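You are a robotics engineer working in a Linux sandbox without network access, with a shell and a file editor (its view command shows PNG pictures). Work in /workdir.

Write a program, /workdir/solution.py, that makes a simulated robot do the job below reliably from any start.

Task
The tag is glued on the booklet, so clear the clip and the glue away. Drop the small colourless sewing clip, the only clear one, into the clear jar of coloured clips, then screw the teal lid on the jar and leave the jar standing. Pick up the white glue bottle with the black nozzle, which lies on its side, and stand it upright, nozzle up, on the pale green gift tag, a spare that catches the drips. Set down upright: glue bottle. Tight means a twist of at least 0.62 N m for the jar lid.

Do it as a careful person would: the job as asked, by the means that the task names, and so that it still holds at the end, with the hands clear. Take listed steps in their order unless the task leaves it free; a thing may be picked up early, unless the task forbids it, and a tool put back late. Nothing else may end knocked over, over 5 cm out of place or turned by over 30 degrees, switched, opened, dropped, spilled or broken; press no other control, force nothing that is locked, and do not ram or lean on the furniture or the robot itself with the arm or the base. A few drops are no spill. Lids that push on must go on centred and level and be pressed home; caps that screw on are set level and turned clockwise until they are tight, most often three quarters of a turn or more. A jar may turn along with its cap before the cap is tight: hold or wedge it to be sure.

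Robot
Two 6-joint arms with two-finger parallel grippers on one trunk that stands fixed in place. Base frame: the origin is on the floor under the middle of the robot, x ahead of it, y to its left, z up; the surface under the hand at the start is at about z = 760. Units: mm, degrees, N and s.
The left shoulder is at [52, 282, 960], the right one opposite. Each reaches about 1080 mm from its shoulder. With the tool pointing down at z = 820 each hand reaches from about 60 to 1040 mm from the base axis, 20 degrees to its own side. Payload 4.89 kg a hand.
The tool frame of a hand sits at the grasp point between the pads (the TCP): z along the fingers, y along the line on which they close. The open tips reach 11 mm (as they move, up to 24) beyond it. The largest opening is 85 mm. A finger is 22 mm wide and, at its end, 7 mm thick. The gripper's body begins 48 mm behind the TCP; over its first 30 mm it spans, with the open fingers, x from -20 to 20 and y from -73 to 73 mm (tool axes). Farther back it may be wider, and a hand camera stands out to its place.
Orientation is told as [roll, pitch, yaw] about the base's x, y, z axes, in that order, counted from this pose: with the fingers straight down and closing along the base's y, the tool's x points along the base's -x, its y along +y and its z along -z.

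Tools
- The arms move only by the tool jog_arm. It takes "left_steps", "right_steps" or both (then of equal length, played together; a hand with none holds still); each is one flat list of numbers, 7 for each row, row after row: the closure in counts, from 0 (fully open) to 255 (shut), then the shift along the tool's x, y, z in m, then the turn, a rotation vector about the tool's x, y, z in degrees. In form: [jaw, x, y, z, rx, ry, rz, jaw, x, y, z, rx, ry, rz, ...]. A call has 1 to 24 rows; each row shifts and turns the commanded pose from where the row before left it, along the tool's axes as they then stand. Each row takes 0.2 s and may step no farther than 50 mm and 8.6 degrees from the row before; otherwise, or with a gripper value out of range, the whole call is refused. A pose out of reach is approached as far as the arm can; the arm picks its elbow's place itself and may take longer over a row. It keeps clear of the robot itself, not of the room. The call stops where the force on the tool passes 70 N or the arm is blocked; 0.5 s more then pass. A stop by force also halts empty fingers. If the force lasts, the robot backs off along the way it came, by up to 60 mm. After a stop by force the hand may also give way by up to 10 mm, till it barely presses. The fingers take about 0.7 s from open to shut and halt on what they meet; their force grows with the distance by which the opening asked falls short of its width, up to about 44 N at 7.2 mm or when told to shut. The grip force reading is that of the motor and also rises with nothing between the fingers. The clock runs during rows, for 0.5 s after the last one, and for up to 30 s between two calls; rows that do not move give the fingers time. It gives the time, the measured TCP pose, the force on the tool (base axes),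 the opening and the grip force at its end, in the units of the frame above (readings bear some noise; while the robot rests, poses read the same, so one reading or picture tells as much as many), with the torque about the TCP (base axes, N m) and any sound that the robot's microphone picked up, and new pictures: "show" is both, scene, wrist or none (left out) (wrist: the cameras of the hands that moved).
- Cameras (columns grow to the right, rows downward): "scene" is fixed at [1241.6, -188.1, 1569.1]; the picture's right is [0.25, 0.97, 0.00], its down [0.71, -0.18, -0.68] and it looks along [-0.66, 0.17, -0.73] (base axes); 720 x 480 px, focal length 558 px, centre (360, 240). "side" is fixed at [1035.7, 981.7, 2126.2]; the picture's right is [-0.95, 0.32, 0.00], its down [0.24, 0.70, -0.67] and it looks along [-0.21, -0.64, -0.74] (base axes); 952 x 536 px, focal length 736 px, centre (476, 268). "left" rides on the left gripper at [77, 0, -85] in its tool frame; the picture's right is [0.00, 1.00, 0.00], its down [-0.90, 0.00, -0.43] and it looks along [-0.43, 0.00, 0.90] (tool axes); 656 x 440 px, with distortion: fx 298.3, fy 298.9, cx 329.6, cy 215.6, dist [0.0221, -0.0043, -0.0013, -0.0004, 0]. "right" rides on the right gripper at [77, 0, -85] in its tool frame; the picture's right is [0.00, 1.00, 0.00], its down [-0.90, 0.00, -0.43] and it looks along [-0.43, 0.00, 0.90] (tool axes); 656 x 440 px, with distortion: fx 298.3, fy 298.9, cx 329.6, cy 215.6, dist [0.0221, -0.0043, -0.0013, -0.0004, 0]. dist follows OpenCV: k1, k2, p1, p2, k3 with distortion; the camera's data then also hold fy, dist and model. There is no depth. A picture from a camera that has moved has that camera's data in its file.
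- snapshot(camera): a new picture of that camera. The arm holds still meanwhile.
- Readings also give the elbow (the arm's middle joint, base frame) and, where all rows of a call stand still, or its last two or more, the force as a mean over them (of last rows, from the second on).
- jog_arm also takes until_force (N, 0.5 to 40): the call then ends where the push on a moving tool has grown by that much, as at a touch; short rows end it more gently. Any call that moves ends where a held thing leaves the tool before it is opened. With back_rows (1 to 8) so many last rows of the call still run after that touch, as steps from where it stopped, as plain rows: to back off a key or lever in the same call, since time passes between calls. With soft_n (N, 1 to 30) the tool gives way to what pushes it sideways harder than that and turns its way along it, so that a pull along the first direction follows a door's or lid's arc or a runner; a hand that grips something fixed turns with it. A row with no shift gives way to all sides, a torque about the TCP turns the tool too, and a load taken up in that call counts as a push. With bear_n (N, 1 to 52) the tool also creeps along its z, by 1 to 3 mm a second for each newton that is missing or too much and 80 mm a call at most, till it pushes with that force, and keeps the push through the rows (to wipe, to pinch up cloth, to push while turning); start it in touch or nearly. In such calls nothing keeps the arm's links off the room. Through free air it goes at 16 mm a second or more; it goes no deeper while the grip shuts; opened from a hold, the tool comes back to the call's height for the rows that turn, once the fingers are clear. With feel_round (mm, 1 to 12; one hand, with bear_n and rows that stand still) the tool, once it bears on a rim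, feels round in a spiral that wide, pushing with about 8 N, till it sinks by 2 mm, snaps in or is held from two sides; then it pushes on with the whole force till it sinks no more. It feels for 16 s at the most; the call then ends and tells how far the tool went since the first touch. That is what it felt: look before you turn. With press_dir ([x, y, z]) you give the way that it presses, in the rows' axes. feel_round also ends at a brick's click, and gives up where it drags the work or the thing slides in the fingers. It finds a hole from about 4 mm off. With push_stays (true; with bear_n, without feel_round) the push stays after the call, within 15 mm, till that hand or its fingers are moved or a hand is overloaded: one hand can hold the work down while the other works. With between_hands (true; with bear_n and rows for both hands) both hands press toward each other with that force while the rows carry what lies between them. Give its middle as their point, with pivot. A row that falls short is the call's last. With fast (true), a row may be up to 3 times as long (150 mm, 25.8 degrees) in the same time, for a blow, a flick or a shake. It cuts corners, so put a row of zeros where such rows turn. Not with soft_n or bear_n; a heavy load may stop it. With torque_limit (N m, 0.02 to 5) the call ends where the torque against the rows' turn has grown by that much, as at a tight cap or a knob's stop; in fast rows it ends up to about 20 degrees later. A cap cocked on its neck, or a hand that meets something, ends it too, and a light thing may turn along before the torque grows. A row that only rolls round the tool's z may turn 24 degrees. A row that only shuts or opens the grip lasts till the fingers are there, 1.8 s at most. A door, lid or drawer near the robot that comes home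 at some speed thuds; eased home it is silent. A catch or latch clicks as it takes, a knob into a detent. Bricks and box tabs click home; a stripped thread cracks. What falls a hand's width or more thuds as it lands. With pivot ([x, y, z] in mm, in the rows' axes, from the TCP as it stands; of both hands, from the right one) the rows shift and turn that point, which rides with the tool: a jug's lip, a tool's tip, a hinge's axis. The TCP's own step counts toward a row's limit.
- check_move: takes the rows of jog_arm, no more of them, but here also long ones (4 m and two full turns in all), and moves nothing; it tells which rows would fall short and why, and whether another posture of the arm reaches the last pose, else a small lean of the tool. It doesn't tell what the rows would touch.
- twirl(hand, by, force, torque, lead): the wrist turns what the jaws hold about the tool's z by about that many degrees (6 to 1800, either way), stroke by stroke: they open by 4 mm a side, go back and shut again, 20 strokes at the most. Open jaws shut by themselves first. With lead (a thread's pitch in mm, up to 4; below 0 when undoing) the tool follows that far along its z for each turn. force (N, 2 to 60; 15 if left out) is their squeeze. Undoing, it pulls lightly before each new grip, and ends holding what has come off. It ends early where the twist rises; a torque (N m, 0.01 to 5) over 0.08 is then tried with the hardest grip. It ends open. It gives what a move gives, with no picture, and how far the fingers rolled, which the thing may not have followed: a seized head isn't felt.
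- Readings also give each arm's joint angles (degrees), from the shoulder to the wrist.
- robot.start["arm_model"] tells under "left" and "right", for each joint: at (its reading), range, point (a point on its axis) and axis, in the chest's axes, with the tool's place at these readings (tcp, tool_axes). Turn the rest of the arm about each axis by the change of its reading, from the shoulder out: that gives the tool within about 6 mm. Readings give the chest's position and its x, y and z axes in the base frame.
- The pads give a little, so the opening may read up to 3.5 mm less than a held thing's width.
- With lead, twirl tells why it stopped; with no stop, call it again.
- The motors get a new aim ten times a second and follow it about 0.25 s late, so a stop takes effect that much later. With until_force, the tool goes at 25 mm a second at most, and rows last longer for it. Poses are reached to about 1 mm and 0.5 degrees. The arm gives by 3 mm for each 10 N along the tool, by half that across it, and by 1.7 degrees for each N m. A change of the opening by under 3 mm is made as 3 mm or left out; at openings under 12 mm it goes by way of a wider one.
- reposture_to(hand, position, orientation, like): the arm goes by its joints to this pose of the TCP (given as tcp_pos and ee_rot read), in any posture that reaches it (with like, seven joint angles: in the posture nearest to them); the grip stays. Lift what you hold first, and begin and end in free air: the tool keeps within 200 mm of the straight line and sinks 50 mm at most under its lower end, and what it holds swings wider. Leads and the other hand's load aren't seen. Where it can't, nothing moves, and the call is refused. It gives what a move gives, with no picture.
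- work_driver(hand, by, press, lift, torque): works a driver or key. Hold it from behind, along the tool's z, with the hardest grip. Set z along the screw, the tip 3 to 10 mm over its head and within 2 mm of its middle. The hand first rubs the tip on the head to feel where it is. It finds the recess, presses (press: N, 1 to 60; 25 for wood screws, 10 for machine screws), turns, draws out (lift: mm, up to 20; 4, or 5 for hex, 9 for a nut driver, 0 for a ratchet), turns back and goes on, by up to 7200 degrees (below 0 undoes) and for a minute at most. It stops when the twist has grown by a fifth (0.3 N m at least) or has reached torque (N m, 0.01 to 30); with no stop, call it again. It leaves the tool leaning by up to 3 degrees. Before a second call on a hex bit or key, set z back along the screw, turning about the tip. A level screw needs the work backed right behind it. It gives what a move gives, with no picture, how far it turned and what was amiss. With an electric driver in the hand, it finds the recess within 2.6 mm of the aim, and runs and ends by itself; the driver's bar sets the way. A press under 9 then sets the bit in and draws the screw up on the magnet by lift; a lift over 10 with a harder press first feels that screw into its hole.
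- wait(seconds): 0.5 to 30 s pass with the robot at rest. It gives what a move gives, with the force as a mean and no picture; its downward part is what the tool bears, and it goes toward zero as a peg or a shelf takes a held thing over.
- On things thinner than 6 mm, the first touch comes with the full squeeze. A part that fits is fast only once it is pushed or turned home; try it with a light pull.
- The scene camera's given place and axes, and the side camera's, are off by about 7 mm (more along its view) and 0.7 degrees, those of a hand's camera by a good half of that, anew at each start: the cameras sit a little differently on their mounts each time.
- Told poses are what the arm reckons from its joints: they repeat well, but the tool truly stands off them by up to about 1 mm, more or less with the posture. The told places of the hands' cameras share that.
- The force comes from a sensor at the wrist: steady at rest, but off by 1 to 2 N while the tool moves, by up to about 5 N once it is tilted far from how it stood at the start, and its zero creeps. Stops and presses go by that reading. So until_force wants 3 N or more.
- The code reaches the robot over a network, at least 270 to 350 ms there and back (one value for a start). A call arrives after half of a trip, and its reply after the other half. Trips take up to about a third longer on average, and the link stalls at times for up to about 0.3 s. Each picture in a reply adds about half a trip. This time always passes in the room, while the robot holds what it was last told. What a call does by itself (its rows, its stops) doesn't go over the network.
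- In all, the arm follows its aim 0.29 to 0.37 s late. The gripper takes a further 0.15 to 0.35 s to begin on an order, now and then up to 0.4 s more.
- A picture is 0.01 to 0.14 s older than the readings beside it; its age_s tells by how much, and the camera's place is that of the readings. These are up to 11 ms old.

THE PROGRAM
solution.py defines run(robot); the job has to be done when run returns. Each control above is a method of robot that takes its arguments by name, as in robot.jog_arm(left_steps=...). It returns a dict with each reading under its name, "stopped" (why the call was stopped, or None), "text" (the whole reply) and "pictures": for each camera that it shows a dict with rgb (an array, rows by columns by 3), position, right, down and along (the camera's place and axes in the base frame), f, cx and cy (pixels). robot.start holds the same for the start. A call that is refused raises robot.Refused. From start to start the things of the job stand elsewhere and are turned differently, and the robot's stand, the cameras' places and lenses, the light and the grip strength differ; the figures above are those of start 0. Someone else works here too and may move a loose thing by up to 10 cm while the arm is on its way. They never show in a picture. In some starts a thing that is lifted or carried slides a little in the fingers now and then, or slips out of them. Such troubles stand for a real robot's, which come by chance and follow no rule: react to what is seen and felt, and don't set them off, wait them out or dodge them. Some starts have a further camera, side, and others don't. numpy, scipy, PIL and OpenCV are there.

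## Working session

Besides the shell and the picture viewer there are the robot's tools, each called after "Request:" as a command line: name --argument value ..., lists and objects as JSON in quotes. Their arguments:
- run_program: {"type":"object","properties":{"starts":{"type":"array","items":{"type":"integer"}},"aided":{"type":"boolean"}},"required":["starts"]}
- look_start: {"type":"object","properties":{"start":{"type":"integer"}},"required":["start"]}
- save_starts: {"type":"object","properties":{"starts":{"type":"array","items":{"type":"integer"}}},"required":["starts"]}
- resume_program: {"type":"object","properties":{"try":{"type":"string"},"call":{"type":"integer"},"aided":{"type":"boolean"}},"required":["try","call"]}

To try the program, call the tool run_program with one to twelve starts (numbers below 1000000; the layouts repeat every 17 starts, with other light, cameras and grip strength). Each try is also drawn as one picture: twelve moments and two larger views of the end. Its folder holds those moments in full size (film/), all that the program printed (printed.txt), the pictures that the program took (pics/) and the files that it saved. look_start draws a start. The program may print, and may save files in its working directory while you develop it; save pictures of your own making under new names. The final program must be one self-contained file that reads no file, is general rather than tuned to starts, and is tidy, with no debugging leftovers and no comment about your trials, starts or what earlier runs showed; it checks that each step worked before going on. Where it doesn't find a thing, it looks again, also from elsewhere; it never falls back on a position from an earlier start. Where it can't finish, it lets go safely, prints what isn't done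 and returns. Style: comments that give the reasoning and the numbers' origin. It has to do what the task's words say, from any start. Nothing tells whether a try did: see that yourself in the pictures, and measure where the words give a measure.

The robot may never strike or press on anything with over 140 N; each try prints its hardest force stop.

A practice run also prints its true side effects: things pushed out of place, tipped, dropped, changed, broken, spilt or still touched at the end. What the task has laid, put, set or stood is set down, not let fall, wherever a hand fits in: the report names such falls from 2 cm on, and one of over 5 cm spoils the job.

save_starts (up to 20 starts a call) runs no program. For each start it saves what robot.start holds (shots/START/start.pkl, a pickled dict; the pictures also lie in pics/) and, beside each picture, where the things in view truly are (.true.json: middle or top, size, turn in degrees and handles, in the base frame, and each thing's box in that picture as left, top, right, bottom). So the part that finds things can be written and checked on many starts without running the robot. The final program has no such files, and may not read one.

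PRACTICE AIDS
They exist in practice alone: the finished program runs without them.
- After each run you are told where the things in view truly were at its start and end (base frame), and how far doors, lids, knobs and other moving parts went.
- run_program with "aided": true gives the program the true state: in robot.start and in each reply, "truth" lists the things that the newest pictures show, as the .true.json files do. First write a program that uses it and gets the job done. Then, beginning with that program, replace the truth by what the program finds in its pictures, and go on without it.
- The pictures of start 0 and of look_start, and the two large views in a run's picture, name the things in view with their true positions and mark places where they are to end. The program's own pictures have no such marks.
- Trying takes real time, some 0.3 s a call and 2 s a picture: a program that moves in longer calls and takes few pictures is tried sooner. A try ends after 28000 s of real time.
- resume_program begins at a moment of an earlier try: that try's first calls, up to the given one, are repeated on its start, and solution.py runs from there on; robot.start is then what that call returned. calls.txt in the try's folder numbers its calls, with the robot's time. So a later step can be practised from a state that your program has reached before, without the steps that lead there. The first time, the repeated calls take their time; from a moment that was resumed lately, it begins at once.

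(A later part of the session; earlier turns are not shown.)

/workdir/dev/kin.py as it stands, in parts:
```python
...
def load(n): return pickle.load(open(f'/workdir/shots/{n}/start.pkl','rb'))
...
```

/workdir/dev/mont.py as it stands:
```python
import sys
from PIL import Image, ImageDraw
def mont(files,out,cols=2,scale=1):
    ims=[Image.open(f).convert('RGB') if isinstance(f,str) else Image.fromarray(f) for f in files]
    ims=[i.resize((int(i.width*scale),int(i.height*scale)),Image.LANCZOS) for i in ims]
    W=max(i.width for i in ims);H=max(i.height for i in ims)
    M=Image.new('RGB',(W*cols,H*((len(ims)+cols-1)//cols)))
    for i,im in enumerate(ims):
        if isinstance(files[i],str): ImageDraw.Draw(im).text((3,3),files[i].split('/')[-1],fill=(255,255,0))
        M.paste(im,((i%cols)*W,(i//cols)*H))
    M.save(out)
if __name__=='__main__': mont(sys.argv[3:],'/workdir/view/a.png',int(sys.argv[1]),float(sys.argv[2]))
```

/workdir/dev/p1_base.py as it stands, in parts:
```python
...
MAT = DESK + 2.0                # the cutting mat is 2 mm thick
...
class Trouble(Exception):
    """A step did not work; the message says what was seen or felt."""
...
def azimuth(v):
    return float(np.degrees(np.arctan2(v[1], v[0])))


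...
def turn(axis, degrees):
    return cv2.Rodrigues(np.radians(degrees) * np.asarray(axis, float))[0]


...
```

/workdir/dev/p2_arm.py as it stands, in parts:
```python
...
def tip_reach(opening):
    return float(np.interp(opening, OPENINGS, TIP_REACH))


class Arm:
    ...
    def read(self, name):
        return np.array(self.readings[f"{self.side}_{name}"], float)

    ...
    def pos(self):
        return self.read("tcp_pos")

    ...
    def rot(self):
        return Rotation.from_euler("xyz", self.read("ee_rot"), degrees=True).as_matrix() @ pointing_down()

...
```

View /workdir/view/a.png

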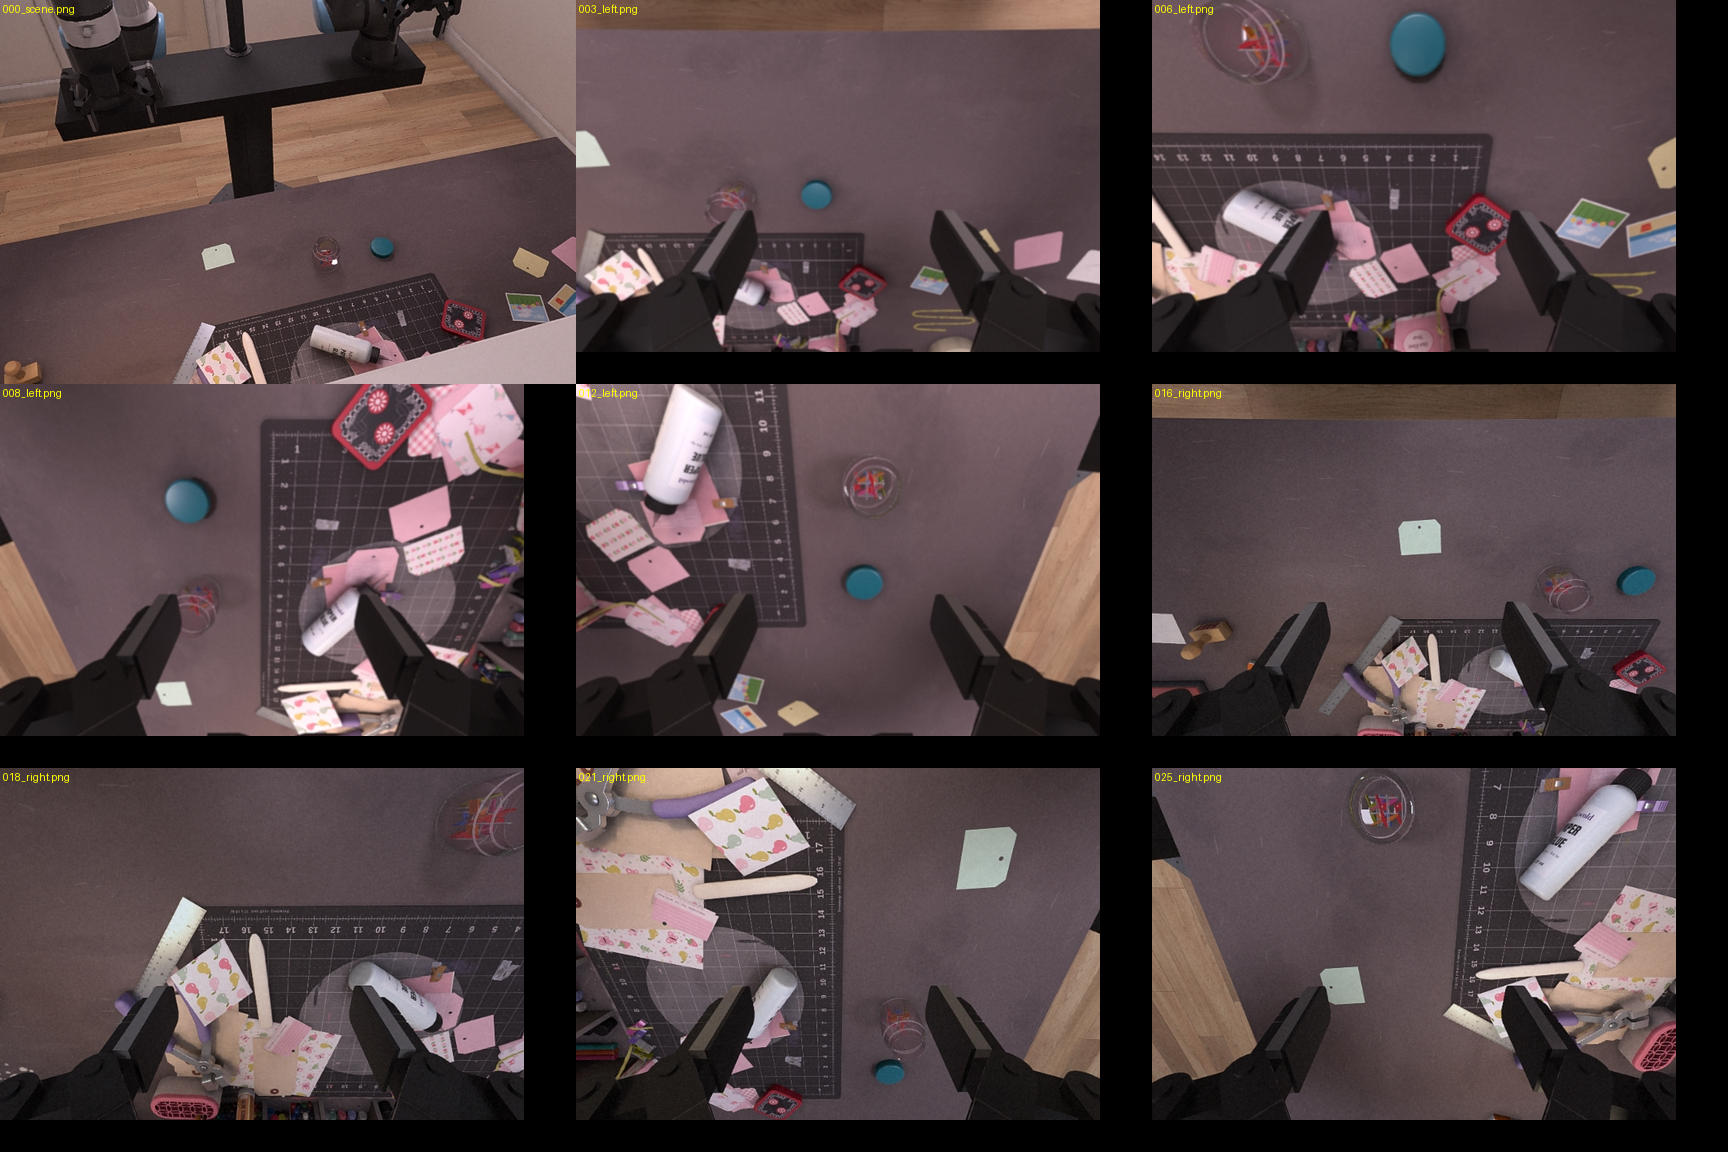

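```bash
cd /workdir && python3 - <<'E'
import sys,glob
sys.path.insert(0,'dev')
from mont import mont
fs=[]
for s in range(12):
    l=sorted(f for f in glob.glob(f'runs/009_start{s}/pics/*_left.png') if '000_' not in f)
    fs.append(l[3])
mont(fs,'view/a.png',4,0.72)
E
```

```text
(no output)
```

View /workdir/view/a.png

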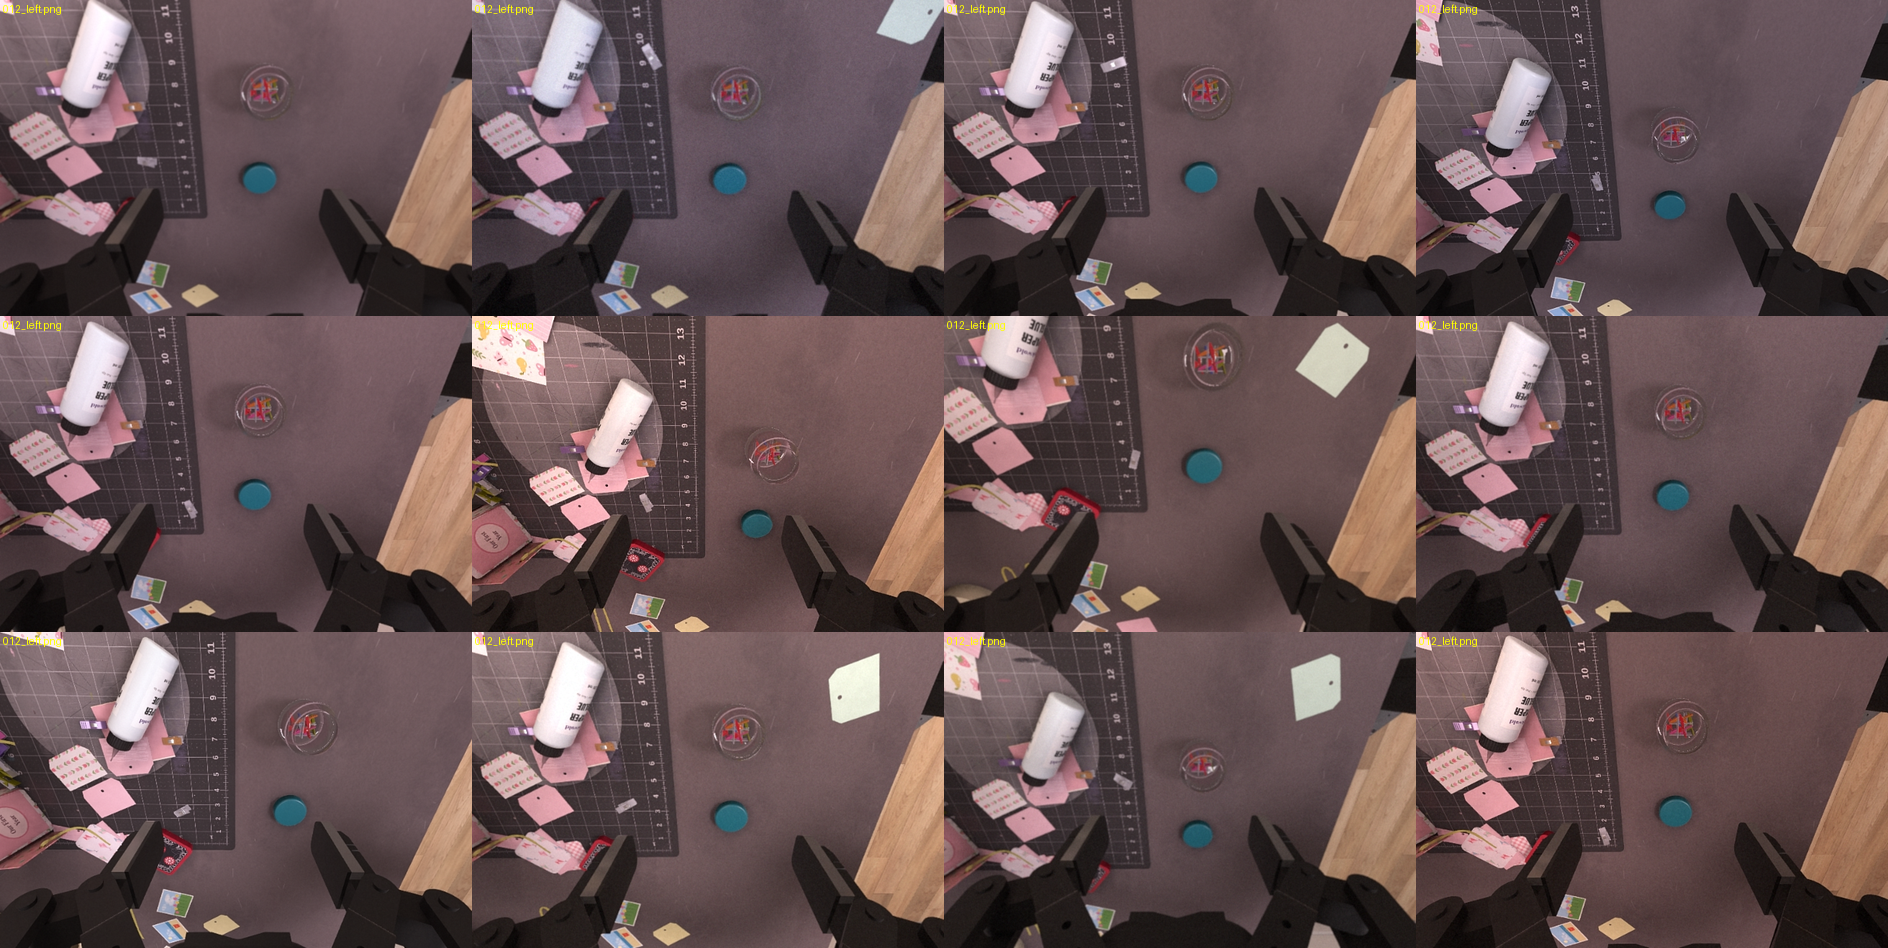

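```bash
cd /workdir && python3 - <<'E'
import pickle,numpy as np
from scipy.spatial.transform import Rotation as R
np.set_printoptions(precision=2,suppress=True,linewidth=200)
D=np.array([[-1,0,0],[0,1,0],[0,0,-1.]])
for s in range(17):
    st=pickle.load(open(f'shots/{s}/start.pkl','rb'))
    out=[s,list(st['pictures'].keys())[2:]]
    for side in('left','right'):
        p=st['pictures'][side];rot=R.from_euler('xyz',st[side+'_ee_rot'],degrees=True).as_matrix()@D
        out+=[np.round(rot.T@(np.array(p['position'])-st[side+'_tcp_pos']),0),rot.T@p['along'],np.round(rot.T@p['right'],2)[[0,2]],p['f']]
    print(*out)
import json
t=json.load(open('shots/0/pics/000_scene.true.json'))
print(t['things'][0])
print([x['name'] for x in t['things']])
E
```

```text
0 ['left', 'side'] [ 76.   0. -84.] [-0.43 -0.    0.9 ] [-0.  0.] 298.3 [ 76.   0. -84.] [-0.43  0.    0.9 ] [-0. -0.] 298.3
1 ['left', 'side'] [ 77.   0. -84.] [-0.43  0.    0.9 ] [0. 0.] 298.3 [ 78.  -1. -84.] [-0.43  0.    0.9 ] [0. 0.] 298.3
2 ['left', 'side'] [ 77.   0. -84.] [-0.43  0.    0.9 ] [ 0. -0.] 298.3 [ 79.   0. -85.] [-0.43  0.    0.9 ] [0. 0.] 298.3
3 ['left', 'side'] [ 77.   0. -84.] [-0.43 -0.    0.9 ] [-0.  0.] 298.3 [ 79.  -0. -84.] [-0.43 -0.    0.9 ] [-0.  0.] 298.3
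4 ['left', 'side'] [ 77.   0. -84.] [-0.43 -0.    0.9 ] [-0.  0.] 298.3 [ 79.   1. -84.] [-0.43 -0.    0.9 ] [-0.  0.] 298.3
5 ['left', 'side'] [ 77.  -0. -84.] [-0.43 -0.    0.9 ] [-0. -0.] 298.3 [ 75.   0. -84.] [-0.43  0.    0.9 ] [-0. -0.] 298.3
6 ['left', 'side'] [ 77.  -0. -84.] [-0.43 -0.    0.9 ] [-0.  0.] 298.3 [ 75.   0. -84.] [-0.43  0.    0.9 ] [-0. -0.] 298.3
7 ['left', 'side'] [ 77.  -0. -84.] [-0.43  0.    0.9 ] [0. 0.] 298.3 [ 75.   0. -84.] [-0.43  0.    0.9 ] [0. 0.] 298.3
8 ['left', 'side'] [ 77.  -0. -84.] [-0.43 -0.    0.9 ] [0. 0.] 298.3 [ 75.   0. -84.] [-0.43 -0.    0.9 ] [-0.  0.] 298.3
9 ['left', 'side'] [ 77.   0. -84.] [-0.43 -0.    0.9 ] [-0.  0.] 298.3 [ 77.  -1. -84.] [-0.43 -0.    0.9 ] [-0.  0.] 298.3
10 ['left', 'side'] [ 76.   0. -83.] [-0.43 -0.    0.9 ] [0. 0.] 298.3 [ 76.   1. -84.] [-0.43  0.    0.9 ] [0. 0.] 298.3
11 ['left', 'side'] [ 77.   0. -85.] [-0.43 -0.    0.9 ] [-0.  0.] 298.3 [ 78.  -1. -84.] [-0.43  0.    0.9 ] [-0. -0.] 298.3
12 ['left', 'side'] [ 77.  -0. -84.] [-0.43  0.    0.9 ] [-0. -0.] 298.3 [ 75.  -1. -84.] [-0.43  0.    0.9 ] [0. 0.] 298.3
13 ['left', 'side'] [ 77.  -0. -84.] [-0.43 -0.    0.9 ] [-0. -0.] 298.3 [ 78.  -1. -84.] [-0.43  0.    0.9 ] [-0. -0.] 298.3
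14 ['left', 'side'] [ 77.   0. -84.] [-0.43  0.    0.9 ] [-0. -0.] 298.3 [ 78.   2. -84.] [-0.43  0.    0.9 ] [-0. -0.] 298.3
15 ['left', 'side'] [ 77.  -0. -84.] [-0.43 -0.    0.9 ] [0. 0.] 298.3 [ 76.  -1. -84.] [-0.43 -0.    0.9 ] [0. 0.] 298.3
16 ['left', 'side'] [ 77.   0. -84.] [-0.43  0.    0.9 ] [-0. -0.] 298.3 [ 76.   1. -84.] [-0.43  0.    0.9 ] [-0. -0.] 298.3
{'name': 'sewing clip', 'centre': [915.0, 132.0, 765.0], 'size': [27.0, 10.0, 6.0], 'yaw': -6.0, 'tilt': 0, 'foot_top_z': [762.0, 768.0]}
['sewing clip', 'clip jar', 'glue bottle', 'plain gift tag', 'tag end', 'jar lid']
```

```bash
cd /workdir && sed -n 1,30p runs/009_start0/calls.txt | cut -c1-200; python3 - <<'E'
import json
for s in (0,7):
    t=json.load(open(f'/workdir/shots/{s}/pics/000_scene.true.json'))
    for x in t['things']: print(x)
E
cat dev/core0.py | head -80
```

```text
1 1.8 s jog_arm
2 3.6 s jog_arm
3 4.0 s snapshot
4 7.3 s jog_arm
5 7.7 s snapshot
6 11.6 s jog_arm
7 11.9 s snapshot
8 18.0 s jog_arm
9 19.8 s jog_arm
10 20.1 s snapshot
11 25.9 s jog_arm
12 27.9 s jog_arm
13 28.4 s snapshot
14 30.8 s jog_arm
15 31.2 s snapshot
16 35.1 s jog_arm
17 35.5 s snapshot
18 41.5 s jog_arm
19 43.2 s jog_arm
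20 43.6 s snapshot
21 48.4 s jog_arm
{'name': 'sewing clip', 'centre': [915.0, 132.0, 765.0], 'size': [27.0, 10.0, 6.0], 'yaw': -6.0, 'tilt': 0, 'foot_top_z': [762.0, 768.0]}
{'name': 'clip jar', 'centre': [750.0, 30.0, 793.0], 'size': [58.0, 58.0, 66.0], 'yaw': -90.0, 'tilt': 0, 'foot_top_z': [760.0, 826.0], 'box': [390, 295, 426, 341]}
{'name': 'glue bottle', 'centre': [951.0, 14.0, 782.0], 'size': [38.0, 38.0, 148.0], 'yaw': 146.0, 'tilt': 89, 'foot_top_z': [762.0, 803.0], 'box': [388, 406, 491, 455]}
{'name': 'plain gift tag', 'centre': [684.0, -191.0, 760.0], 'size': [63.0, 37.0, 0.0], 'yaw': -86.0, 'tilt': 0, 'foot_top_z': [760.0, 760.0], 'box': [253, 311, 294, 338]}
{'name': 'tag end', 'centre': [657.0, -192.0, 760.0], 'moves': 'turns', 'axis': [-0.07, 1.0, 0.0], 'pivot': [666.0, -192.0, 760.0], 'now': 0.0, 'shut_open': [0.0, 80.0], 'box': [252, 304, 288, 320]}
{'name': 'jar lid', 'centre': [750.0, 160.0, 766.0], 'size': [52.0, 52.0, 12.0], 'yaw': -90.0, 'tilt': 0, 'foot_top_z': [760.0, 772.0], 'box': [463, 297, 492, 324]}
{'name': 'sewing clip', 'centre': [917.0, -86.0, 765.0], 'size': [27.0, 10.0, 6.0], 'yaw': -5.0, 'tilt': 0, 'foot_top_z': [762.0, 768.0]}
{'name': 'clip jar', 'centre': [750.0, 30.0, 793.0], 'size': [58.0, 58.0, 66.0], 'yaw': -90.0, 'tilt': 0, 'foot_top_z': [760.0, 826.0], 'box': [431, 275, 464, 315]}
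{'name': 'glue bottle', 'centre': [951.0, 14.0, 782.0], 'size': [38.0, 38.0, 148.0], 'yaw': 146.0, 'tilt': 89, 'foot_top_z': [762.0, 803.0], 'box': [506, 331, 576, 373]}
{'name': 'plain gift tag', 'centre': [624.0, -316.0, 760.0], 'size': [63.0, 37.0, 0.0], 'yaw': 12.0, 'tilt': 0, 'foot_top_z': [760.0, 760.0], 'box': [275, 403, 318, 434]}
{'name': 'tag end', 'centre': [630.0, -342.0, 760.0], 'moves': 'turns', 'axis': [-0.98, -0.21, 0.0], 'pivot': [628.0, -334.0, 760.0], 'now': 0.0, 'shut_open': [0.0, 80.0], 'box': [273, 423, 310, 443]}
{'name': 'rubber stamp', 'centre': [850.0, -560.0, 792.0], 'size': [54.0, 28.0, 64.0], 'yaw': -80.0, 'tilt': 0, 'foot_top_z': [760.0, 824.0]}
{'name': 'pear card', 'centre': [925.0, -218.0, 776.0], 'size': [90.0, 72.0, 0.0], 'yaw': 23.0, 'tilt': 22, 'foot_top_z': [762.0, 790.0], 'box': [458, 432, 521, 475]}
{'name': 'offcut card', 'centre': [929.0, -271.0, 760.0], 'size': [35.0, 23.0, 0.0], 'yaw': 19.0, 'tilt': 0, 'foot_top_z': [760.0, 760.0]}
{'name': 'ruler', 'centre': [966.0, -321.0, 762.0], 'size': [325.0, 28.0, 1.0], 'yaw': -33.0, 'tilt': 1, 'foot_top_z': [760.0, 763.0], 'box': [422, 431, 467, 480]}
import numpy as np, cv2, pickle, time
from scipy.spatial.transform import Rotation as Rot
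np.set_printoptions(suppress=True,precision=2,linewidth=160)
R0=np.diag([-1.,1,-1])
def rpy(r=0,p=0,y=0): return Rot.from_euler('xyz',[r,p,y],degrees=True).as_matrix()@R0
def frame(z,x):
    z=np.array(z,float);z/=np.linalg.norm(z);x=np.array(x,float);x=x-z*(x@z);x/=np.linalg.norm(x)
    return np.column_stack([x,np.cross(z,x),z])
class Bot:
    def __init__(s,robot):
        s.r=robot;s.s=robot.start;s.jaw={'left':0,'right':0};s.truth={}
    def pose(s,h): return np.array(s.s[h+'_tcp_pos'],float),rpy(*s.s[h+'_ee_rot'])
    def rows(s,h,way,jaw,step=45,turn=8):
        p,R=s.pose(h);out=[]
        for p1,R1 in way:
            p1=np.array(p1,float);rv=Rot.from_matrix(R.T@R1).as_rotvec()
            n=int(max(1,np.ceil(np.linalg.norm(p1-p)/step),np.ceil(np.degrees(np.linalg.norm(rv))/turn)))
            d=(p1-p)/n
            for k in range(n):
                out.append([jaw,*(R.T@d/1000),*np.degrees(rv/n)]);R=R@Rot.from_rotvec(rv/n).as_matrix()
            p=p1
        return out
    def jog(s,h,rows,**k):
        for i in range(0,len(rows),24):
            s.s=s.r.jog_arm(**{h+'_steps':[float(v) for r in rows[i:i+24] for v in r]},**k)
            if s.s['stopped']: print('stopped',s.s['stopped']);break
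        return s.s
    def go(s,h,p,R=None,jaw=None,step=45,turn=8,**k):
        if R is None: R=s.pose(h)[1]
        if jaw is not None: s.jaw[h]=jaw
        s.jog(h,s.rows(h,[(p,R)],s.jaw[h],step,turn),**k)
        p1,R1=s.pose(h)
        print(h,'go',np.array(p,float),'err',p1-p,'rot %.2f'%np.degrees(Rot.from_matrix(R1.T@R).magnitude()),'F',s.s[h+'_wrist_force'],'q',s.s[h+'_joint angles'],'t',s.s['t'])
    def grip(s,h,jaw):
        s.jaw[h]=jaw;s.jog(h,[[jaw,0,0,0,0,0,0]]);print(h,'jaw',jaw,s.s[h+'_opening'],s.s[h+'_gripper_force'],s.s['t'])
    def snap(s,c):
        r=s.r.snapshot(camera=c);return r
def tr(b,*names,cam='right'):
    r=b.r.snapshot(camera=cam)
    T=r['truth']['things'] if isinstance(r['truth'],dict) else r['truth']
    print('   TRUTH',[(t['name'],t['centre'],t['yaw'],t['tilt'],t['foot_top_z']) for t in T if t['name'] in names])
def st(b,h='left',g='right'):
    s=b.s;print(s[h+'_tcp_pos'],s[h+'_ee_rot'],'F',s[h+'_wrist_force'],'T',s[h+'_wrist_torque'],'o',s[h+'_opening'],'| F',s[g+'_wrist_force'],'T',s[g+'_wrist_torque'],s['t'],[l for l in s['text'].split('\n') if not l.startswith(('left','right','t:','chest'))])
```

```bash
cd /workdir && cat > dev/p3_view.py <<'E'
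# ---------------------------------------------------------------------------------------------
# Pictures

class View:
    """A hand camera's picture, with the camera's place corrected for the error of its mount."""

    def __init__(self, picture, hand_pos, hand_rot, opening, mount_error=np.zeros(6)):
        self.rgb = np.asarray(picture["rgb"], np.uint8)
        self.lens = np.array([[picture["f"], 0, picture["cx"]],
                              [0, picture.get("fy", picture["f"]), picture["cy"]], [0, 0, 1]], float)
        self.distortion = np.array(picture.get("dist", [0] * 5), float)
        self.told_pos = np.array(picture["position"], float)
        self.told_rot = np.column_stack([picture["right"], picture["down"], picture["along"]])
        self.hand_pos, self.hand_rot, self.opening = hand_pos, hand_rot, opening
        self.correct(mount_error)

    def correct(self, mount_error):
        """The error is a shift and a rotation vector, both in the camera's own axes."""
        self.pos = self.told_pos + self.told_rot @ mount_error[:3]
        self.rot = self.told_rot @ turn(mount_error[3:], 1.0)

    def pixels(self, points):
        """Column and row of each point; far outside the picture for points that the lens doesn't take in."""
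        local = (np.asarray(points, float) - self.pos) @ self.rot
        depth = np.maximum(local[..., 2], 1.0)
        x, y = np.clip(local[..., 0] / depth, -1.8, 1.8), np.clip(local[..., 1] / depth, -1.8, 1.8)
        k1, k2, p1, p2, k3 = self.distortion
        r2 = x * x + y * y
        radial = 1 + r2 * (k1 + r2 * (k2 + r2 * k3))
        x, y = (x * radial + 2 * p1 * x * y + p2 * (r2 + 2 * x * x),
                y * radial + p1 * (r2 + 2 * y * y) + 2 * p2 * x * y)
        return np.stack([x, y], -1) * self.lens.diagonal()[:2] + self.lens[:2, 2]

    def on_level(self, pixels, z):
        """Where the rays through these pixels meet the level z."""
        flat = cv2.undistortPoints(np.asarray(pixels, float).reshape(-1, 1, 2), self.lens, self.distortion)[:, 0]
        rays = np.column_stack([flat, np.ones(len(flat))]) @ self.rot.T
        return self.pos + rays * ((z - self.pos[2]) / rays[:, 2:])

    def clear(self):
        """Mask of the pixels that the hand itself doesn't hide: each finger, from tip to knuckle, and the palm."""
        mask = np.full(self.rgb.shape[:2], 255, np.uint8)
        inner, tip = self.opening / 2 - 3, tip_reach(self.opening) + 3
        parts = [[(x, y, -48) for x in (-24, 24) for y in (-75, 75)]]
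        for side in (-1, 1):
            parts.append([(x, side * y, z) for x in (-14, 14) for y in (inner, inner + 14) for z in (tip, tip - 45)])
            parts.append([(x, side * y, z) for x in (-22, 22)
                          for y, z in ((inner - 4, tip - 40), (inner + 28, tip - 40), (80, -30), (80, -60), (5, -60))])
        for part in parts:
            corners = self.pixels(self.hand_pos + np.array(part) @ self.hand_rot.T)
            cv2.fillConvexPoly(mask, cv2.convexHull(corners.astype(np.int32)), 0)
        return mask

    def sample(self, points, image=None):
        """The picture's values at a two-dimensional array of points."""
        where = self.pixels(points).astype(np.float32)
        return cv2.remap(self.rgb if image is None else image, where[..., 0], where[..., 1], cv2.INTER_LINEAR)


class Plan:
    """A square of a level as a view shows it, redrawn from straight above with `cell` mm to the pixel.

    Rows run along the base's x and columns along its y. What lies in that level has its true size.
    """

    def __init__(self, view, middle, half, z, cell=1.0):
        self.view, self.z, self.cell = view, z, cell
        self.corner = np.asarray(middle[:2], float) - half
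        rows, columns = np.mgrid[:int(2 * half / cell) + 1, :int(2 * half / cell) + 1]
        self.points = self.place(np.stack([columns, rows], -1))
        self.rgb = view.sample(self.points)
        self.seen = view.sample(self.points, view.clear()) == 255

    def place(self, pixels):
        flat = self.corner + self.cell * np.asarray(pixels, float)[..., ::-1]
        return np.concatenate([flat, np.full(flat.shape[:-1] + (1,), self.z)], -1)


def find_mount_error(views, middle):
    """The error of a camera's mount, from views of the mat with the hand turned different ways.

    The mount is off by some 4 mm, too much for a clip 10 mm wide or a lid with under 1 mm of play.
    With the right correction all views put each mark of the mat's print in the same place.
    """
    error = np.zeros(6)
    for search in (26, 5):      # mm: first twice the worst error, then only what is left of it
        for view in views:
            view.correct(error)
        plans = [Plan(view, middle, 260, MAT) for view in views]
        pairs = [(a.view, b.view, *common_marks(a, b, search)) for a, b in itertools.combinations(plans, 2)]
        pairs = [pair for pair in pairs if len(pair[2])]
        if len(pairs) < 2:
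            raise Trouble("the views have too little in common to check the camera's mount")

        def misses(trial):
            for view in views:
                view.correct(trial)
            apart_by = [(a.on_level(in_a, MAT) - b.on_level(in_b, MAT))[:, :2].ravel() for a, b, in_a, in_b in pairs]
            return np.r_[np.concatenate(apart_by), trial[:3] / 8, trial[3:] / 0.8]

        for tolerance in (4.0, 1.0, 0.3):       # marks on things that stand above the mat drop out
            error = least_squares(misses, error, loss="cauchy", f_scale=tolerance).x
    if np.sum(np.abs(misses(error)) < 0.6) < 60:
        raise Trouble("the views do not agree on the camera's mount")
    return error


def common_marks(a, b, search):
    """Pixels, in the views of the two plans, of patches that both show; a patch counts only if it is unlike
    its surroundings, which rules out the bare grid."""
    half = 16
    grey_a, grey_b = (cv2.GaussianBlur(cv2.cvtColor(plan.rgb, cv2.COLOR_RGB2GRAY), (0, 0), 1.0) for plan in (a, b))
    both = ndimage.minimum_filter(a.seen & b.seen, 2 * half + 9, mode="constant")
    edge = half + search
    both[:edge], both[-edge:], both[:, :edge], both[:, -edge:] = False, False, False, False
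    corners = cv2.goodFeaturesToTrack(np.sqrt(grey_a, dtype=np.float32), 150, 0.01, 12,
                                      mask=both.astype(np.uint8), blockSize=11)
    in_a, in_b = [], []
    for x, y in [] if corners is None else corners[:, 0].astype(int):
        likeness = cv2.matchTemplate(grey_b[y - edge:y + edge + 1, x - edge:x + edge + 1],
                                     grey_a[y - half:y + half + 1, x - half:x + half + 1], cv2.TM_CCOEFF_NORMED)
        _, best, _, (i, j) = cv2.minMaxLoc(likeness)
        if best < 0.8 or not (0 < i < 2 * search and 0 < j < 2 * search):
            continue
        shift = [i - search + vertex(likeness[j, i - 1:i + 2]), j - search + vertex(likeness[j - 1:j + 2, i])]
        likeness[max(j - 4, 0):j + 5, max(i - 4, 0):i + 5] = 0
        if likeness.max() < best - 0.05:
            in_a.append(a.view.pixels(a.place((x, y))))
            in_b.append(b.view.pixels(b.place(np.add((x, y), shift))))
    return in_a, in_b


def vertex(three):
    """Offset from the middle one of three values to the top of the parabola through them."""
    return float(0.5 * (three[0] - three[2]) / min(three[0] - 2 * three[1] + three[2], -1e-9))


E
cat > dev/off.py <<'E'
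# offline helpers: loads the parts and saved pictures
import sys,glob,json,os,pickle,time
from PIL import Image
os.chdir('/workdir'); sys.path.insert(0,'/workdir/dev')
from mont import mont
for f in sorted(glob.glob('dev/p[1-4]_*.py')): exec(compile(open(f).read(),f,'exec'))
np.set_printoptions(precision=2,suppress=True,linewidth=200)
def pic(f):
    p=json.load(open(f[:-4]+'.json')); p['rgb']=np.array(Image.open(f).convert('RGB')); return p
def load(f,err=np.zeros(6),opening=85.):
    p=pic(f); C=np.column_stack([p['right'],p['down'],p['along']])
    M=np.column_stack([[0,1,0],[-0.9027,0,-0.4302],[-0.4302,0,0.9027]])
    R=C@M.T; return View(p,np.array(p['position'])-R@np.array([76.8,0,-84.2]),R,opening,err)
def survey(s,side,run='009'):
    return sorted(f for f in glob.glob(f'runs/{run}_start{s}/pics/*_{side}.png') if '000_' not in f)
def truth(s):
    T={}
    for f in glob.glob(f'shots/{s%17}/pics/*.true.json'):
        for t in json.load(open(f))['things']:
            n=t['name']
            if n=='sewing clip' and (t['tilt']!=0 or t['foot_top_z'][0]!=762): continue
            if n in('plain gift tag','tag end') and t['centre'][1]>100: continue
            T[n]=t
    return T
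def lidfit(v):
    # crude check: teal blob centre at z=772
    P=Plan(v,(750,160),120,772,0.5); c=P.rgb.astype(int); m=(c[...,2]-c[...,0]>25)&(c[...,1]-c[...,0]>15)&P.seen
    if m.sum()<6000: return None
    return P.points[m].mean(0)[:2]
E
cat > dev/t5.py <<'E'
exec(open('/workdir/dev/off.py').read())
E_={}
for s in range(12):
    T=truth(s)
    for side in('left','right'):
        vs=[load(f) for f in survey(s,side)]
        t=time.time()
        try: e=find_mount_error(vs,(880,0))
        except Trouble as x: print(s,side,x);continue
        t=time.time()-t
        try: e2=find_mount_error(vs[1:],(880,0))
        except Trouble as x: e2=e*np.nan
        E_[s,side]=e
        print(s,side,e,'3views diff',e2-e,'%.1fs'%t)
pickle.dump(E_,open('dev/mounts.pkl','wb'))
ims=[]
for s in(0,10):
    v=load(survey(s,'left')[3],E_[s,'left']); im=v.rgb.copy(); im[v.clear()==0]//=2; im[v.clear()==0,1]+=60; ims.append(im)
mont(ims,'view/a.png',2,1)
E
python3 dev/t5.py
```

```text
0 left [-1.56  2.65  3.73 -0.34 -0.11 -0.01] 3views diff [ 0.11  0.18  0.25  0.03 -0.03  0.07] 0.6s
0 right [-0.05 -1.02  3.02 -0.3   0.12  0.05] 3views diff [ 0.44 -0.03  0.91  0.02 -0.07  0.1 ] 0.6s
1 left [-0.24  1.68  4.08 -0.3  -0.21 -0.22] 3views diff [-0.53  0.01  1.82  0.05  0.08 -0.19] 0.7s
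1 right [-1.7   0.1  -4.78 -0.01 -0.16 -0.29] 3views diff [-0.26  0.64  0.72  0.11  0.08 -0.18] 0.6s
2 left [ 0.97  1.53 -1.97 -0.58 -0.04 -0.12] 3views diff [ 0.07  0.31  0.65  0.06 -0.04  0.11] 0.6s
2 right [0.06 0.52 1.48 0.24 0.03 0.11] 3views diff [ 0.54  0.14  1.29  0.06 -0.09  0.15] 0.6s
3 left [ 1.78 -0.19  2.28 -0.45  0.26  0.08] 3views diff [-0.24 -0.09  0.74  0.01  0.04 -0.11] 0.6s
3 right [ 3.27  0.08 -5.82 -0.21  0.14 -0.2 ] 3views diff [ 0.18  0.15  0.39  0.03 -0.03  0.01] 0.6s
4 left [ 3.6   3.71 -4.86  0.22  0.31 -0.26] 3views diff [ 0.03 -0.33 -0.46 -0.06  0.01 -0.04] 0.6s
4 right [-2.64 -2.31  5.13 -0.16  0.07 -0.05] 3views diff [ 0.34 -0.09  0.19  0.   -0.07  0.12] 0.6s
5 left [ 0.95 -3.36 -1.98 -0.26  0.37 -0.38] 3views diff [ 0.24  0.25 -0.07  0.02 -0.06  0.14] 0.7s
5 right [-1.2  -0.09  9.47  0.03 -0.11 -0.2 ] 3views diff [ 0.55  0.02  0.53  0.02 -0.1   0.06] 0.6s
6 left [ 1.35 -0.25  7.82 -0.3  -0.12 -0.19] 3views diff [-0.33 -0.08  0.46  0.    0.06 -0.08] 0.6s
6 right [ 0.79  1.85 -3.03 -0.19 -0.08  0.33] 3views diff [ 0.01 -0.17  0.09 -0.02 -0.01  0.04] 0.6s
7 left [-2.96  1.97 -4.46 -0.08  0.45 -0.28] 3views diff [ 0.28  0.22  0.36  0.04 -0.07  0.14] 0.7s
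7 right [-1.25  1.96 -0.39  0.2  -0.3  -0.06] 3views diff [ 0.58 -0.11  1.09  0.02 -0.1   0.18] 0.6s
8 left [-0.08  1.38 -3.95 -0.3   0.06 -0.2 ] 3views diff [ 0.27  0.28  0.32  0.04 -0.08  0.16] 0.6s
8 right [ 6.05 -0.59 -1.6   0.06 -0.55  0.25] 3views diff [-0.11 -0.25 -0.35 -0.06  0.01 -0.02] 0.6s
9 left [-3.36 -4.28  3.53 -0.01  0.21 -0.12] 3views diff [-0.29 -0.28  0.95 -0.03  0.04 -0.09] 0.6s
9 right [ 2.97 -4.09 -1.24 -0.23 -0.02  0.04] 3views diff [ 0.29 -0.08  0.39  0.   -0.06  0.12] 0.6s
10 left [  1.12   2.75 -10.04  -0.4    0.27   0.09] 3views diff [-0.03  0.43  0.7   0.08 -0.01  0.03] 0.6s
10 right [ 1.8   3.61 -2.07 -0.1  -0.69  0.17] 3views diff [-0.22  0.45 -0.05  0.06  0.04 -0.1 ] 0.5s
11 left [-2.94  1.14  1.59 -0.24  0.24  0.05] 3views diff [-0.34 -0.04  0.84  0.02  0.06 -0.15] 0.5s
11 right [ 0.89  2.53  2.09 -0.07  0.01 -0.  ] 3views diff [ 0.15  0.05  0.28  0.02 -0.02  0.02] 0.5s
```

```bash
cd /workdir && cat >> dev/off.py <<'E'
MOUNTS=pickle.load(open('dev/mounts.pkl','rb')) if os.path.exists('dev/mounts.pkl') else {}
def views(s,side): return [load(f,MOUNTS[s,side]) for f in survey(s,side)]
E
cat > dev/t6.py <<'E'
exec(open('/workdir/dev/off.py').read())
ims=[]
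for s in (0,3,5,6,7,10):
    T=truth(s); j=T['clip jar']['centre']
    for side,k in(('left',1),('left',3),('right',3),('right',0)):
        v=views(s,side)[k]
        P=Plan(v,j,55,800,0.35); ims.append(P.rgb)
mont(ims,'view/a.png',6,1)
E
python3 dev/t6.py
```

```text
(no output)
```

View /workdir/view/a.png

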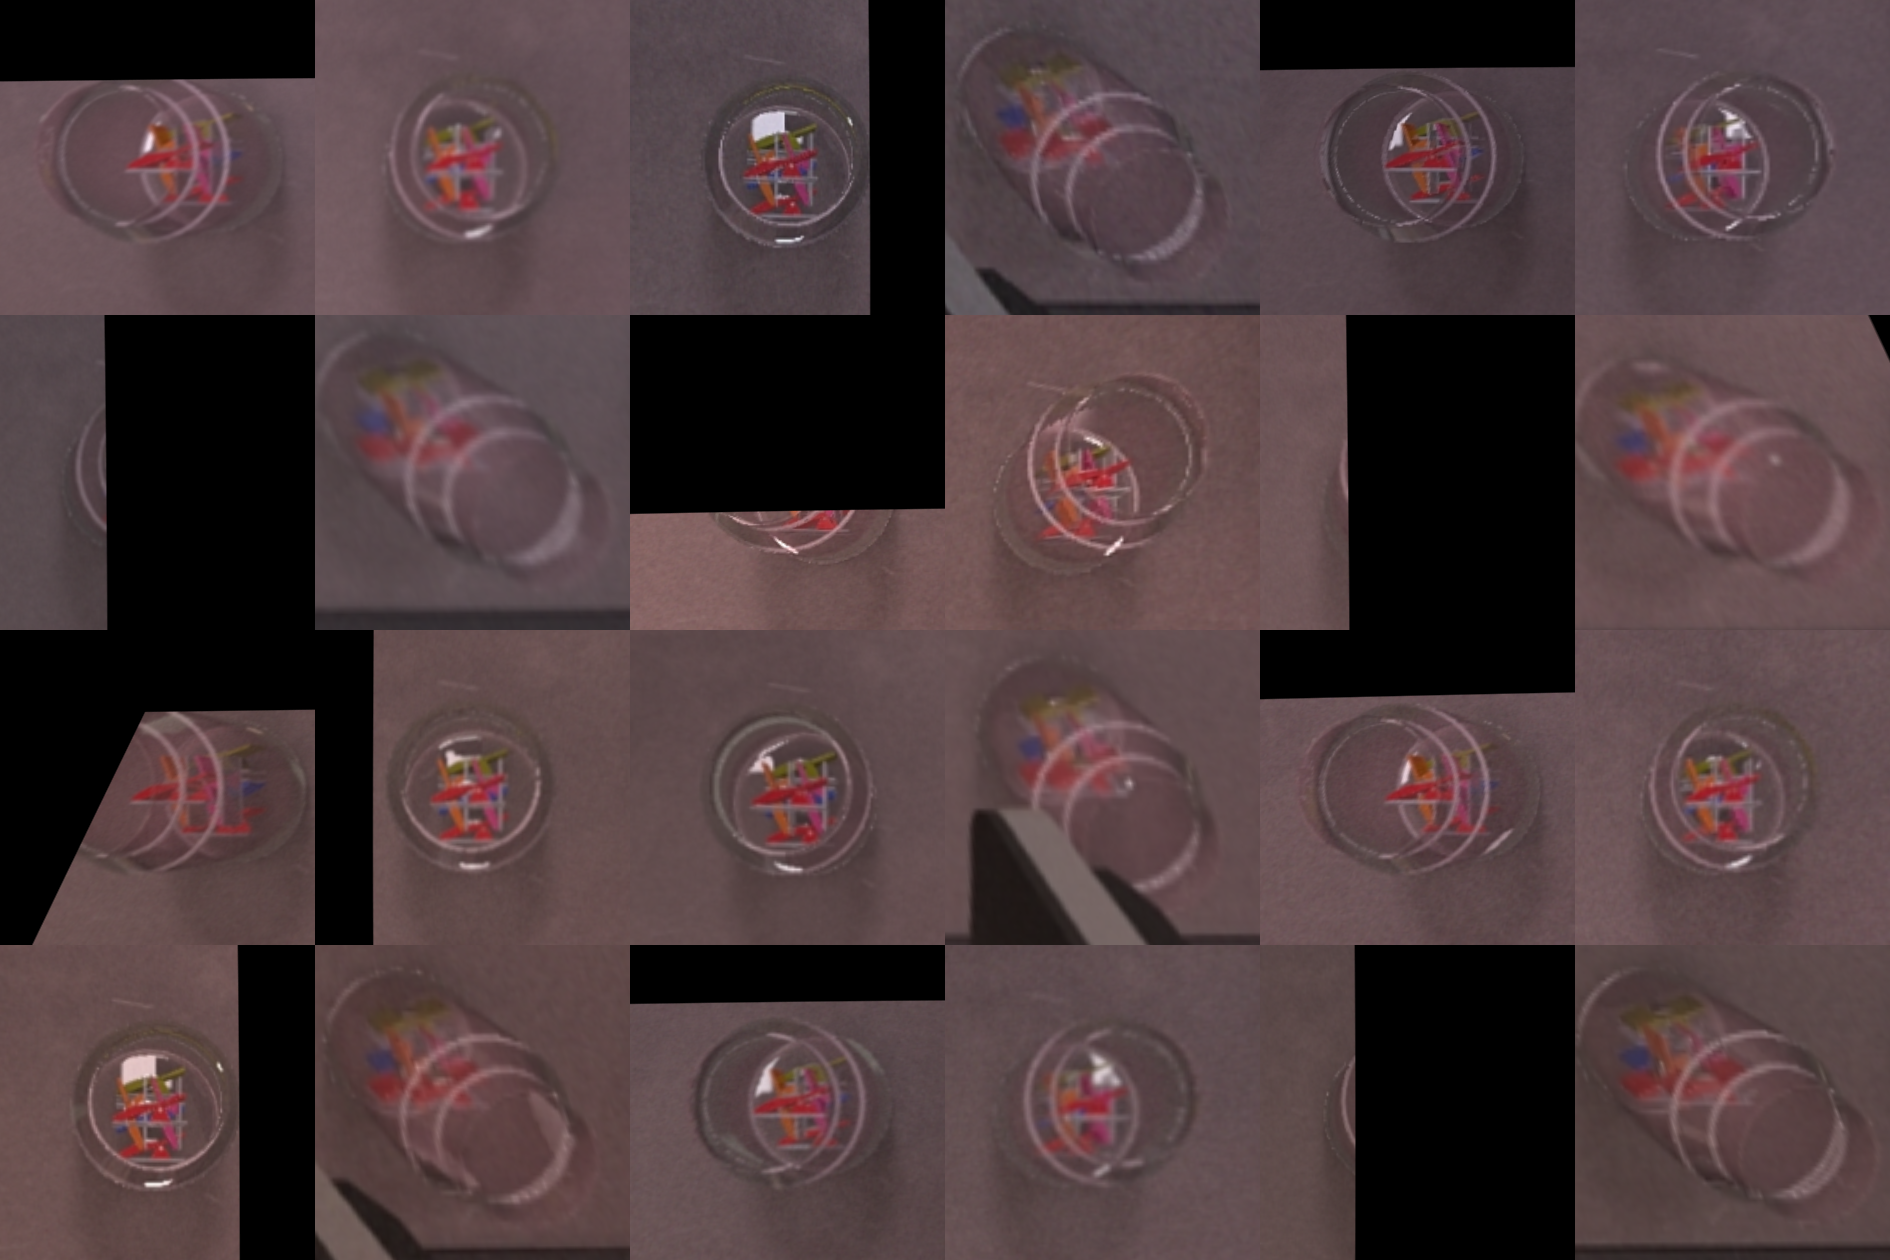

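```bash
cd /workdir && cat > dev/t7.py <<'E'
exec(open('/workdir/dev/off.py').read())
rs=np.arange(17,32,0.25); zs=np.arange(795,835,0.5); an=np.radians(np.arange(-180,180,4))
acc=np.zeros((2,len(zs),len(rs)));n=0
for s in range(12):
    T=truth(s); j=np.array(T['clip jar']['centre'])
    for side in('left','right'):
      for v in views(s,side):
        g=np.log(cv2.GaussianBlur(v.rgb.min(2).astype(np.float32),(0,0),0.6)+8)
        a0=np.radians(azimuth(v.pos-j))
        def pts(r):
            return np.stack(np.broadcast_arrays(j[0]+r[None,:,None]*np.cos(an+a0),j[1]+r[None,:,None]*np.sin(an+a0),zs[:,None,None]),-1).reshape(-1,len(an),3)
        if v.sample(pts(rs)[::37],v.clear()).min()<255: continue
        f=lambda d: v.sample(pts(rs+d),g)
        m=f(0); r=np.clip(np.minimum(m-f(-2),m-f(2)),-0.05,0.15).reshape(len(zs),len(rs),-1)
        near=np.abs(an)<np.pi/2
        acc[0]+=r[...,near].mean(2);acc[1]+=r[...,~near].mean(2);n+=1
acc/=n;print(n)
for A in (acc[0],acc[1],acc.mean(0)):
    mx=(A==ndimage.maximum_filter(A,9))&(A>0.005)
    print([(zs[i],rs[k],round(A[i,k],3)) for i,k in zip(*np.nonzero(mx))])
mont([cv2.applyColorMap(np.clip((A[::-1]+0.03)*1800,0,255).astype(np.uint8),cv2.COLORMAP_JET)[...,::-1] for A in acc],'view/a.png',2,5)
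E
python3 dev/t7.py | sed 's/np.float64//g'
```

```text
22
[((797.5), (20.25), (0.016)), ((806.5), (28.5), (0.056)), ((814.5), (22.0), (0.068)), ((822.5), (29.75), (0.015)), ((826.0), (21.75), (0.007))]
[((814.0), (21.5), (0.035))]
[((807.0), (28.5), (0.019)), ((814.0), (21.75), (0.05))]
```

```bash
cd /workdir
cat > dev/t8.py <<'E'
exec(open('/workdir/dev/off.py').read())
ims=[]
for s in range(12):
    T=truth(s); j=T['sewing clip']['centre']; row=[]
    for side,k in(('left',1),('left',2),('left',3),('right',3),('right',1),('right',2),('left',0),('right',0)):
        v=views(s,side)[k]
        P=Plan(v,j,30,765,0.4)
        if P.seen[50:100,50:100].all(): row.append(P.rgb)
    ims+=(row+[np.zeros_like(P.rgb)]*4)[:4]
mont(ims,'view/a.png',12,1)
E
python3 dev/t8.py
```

```text
(no output)
```

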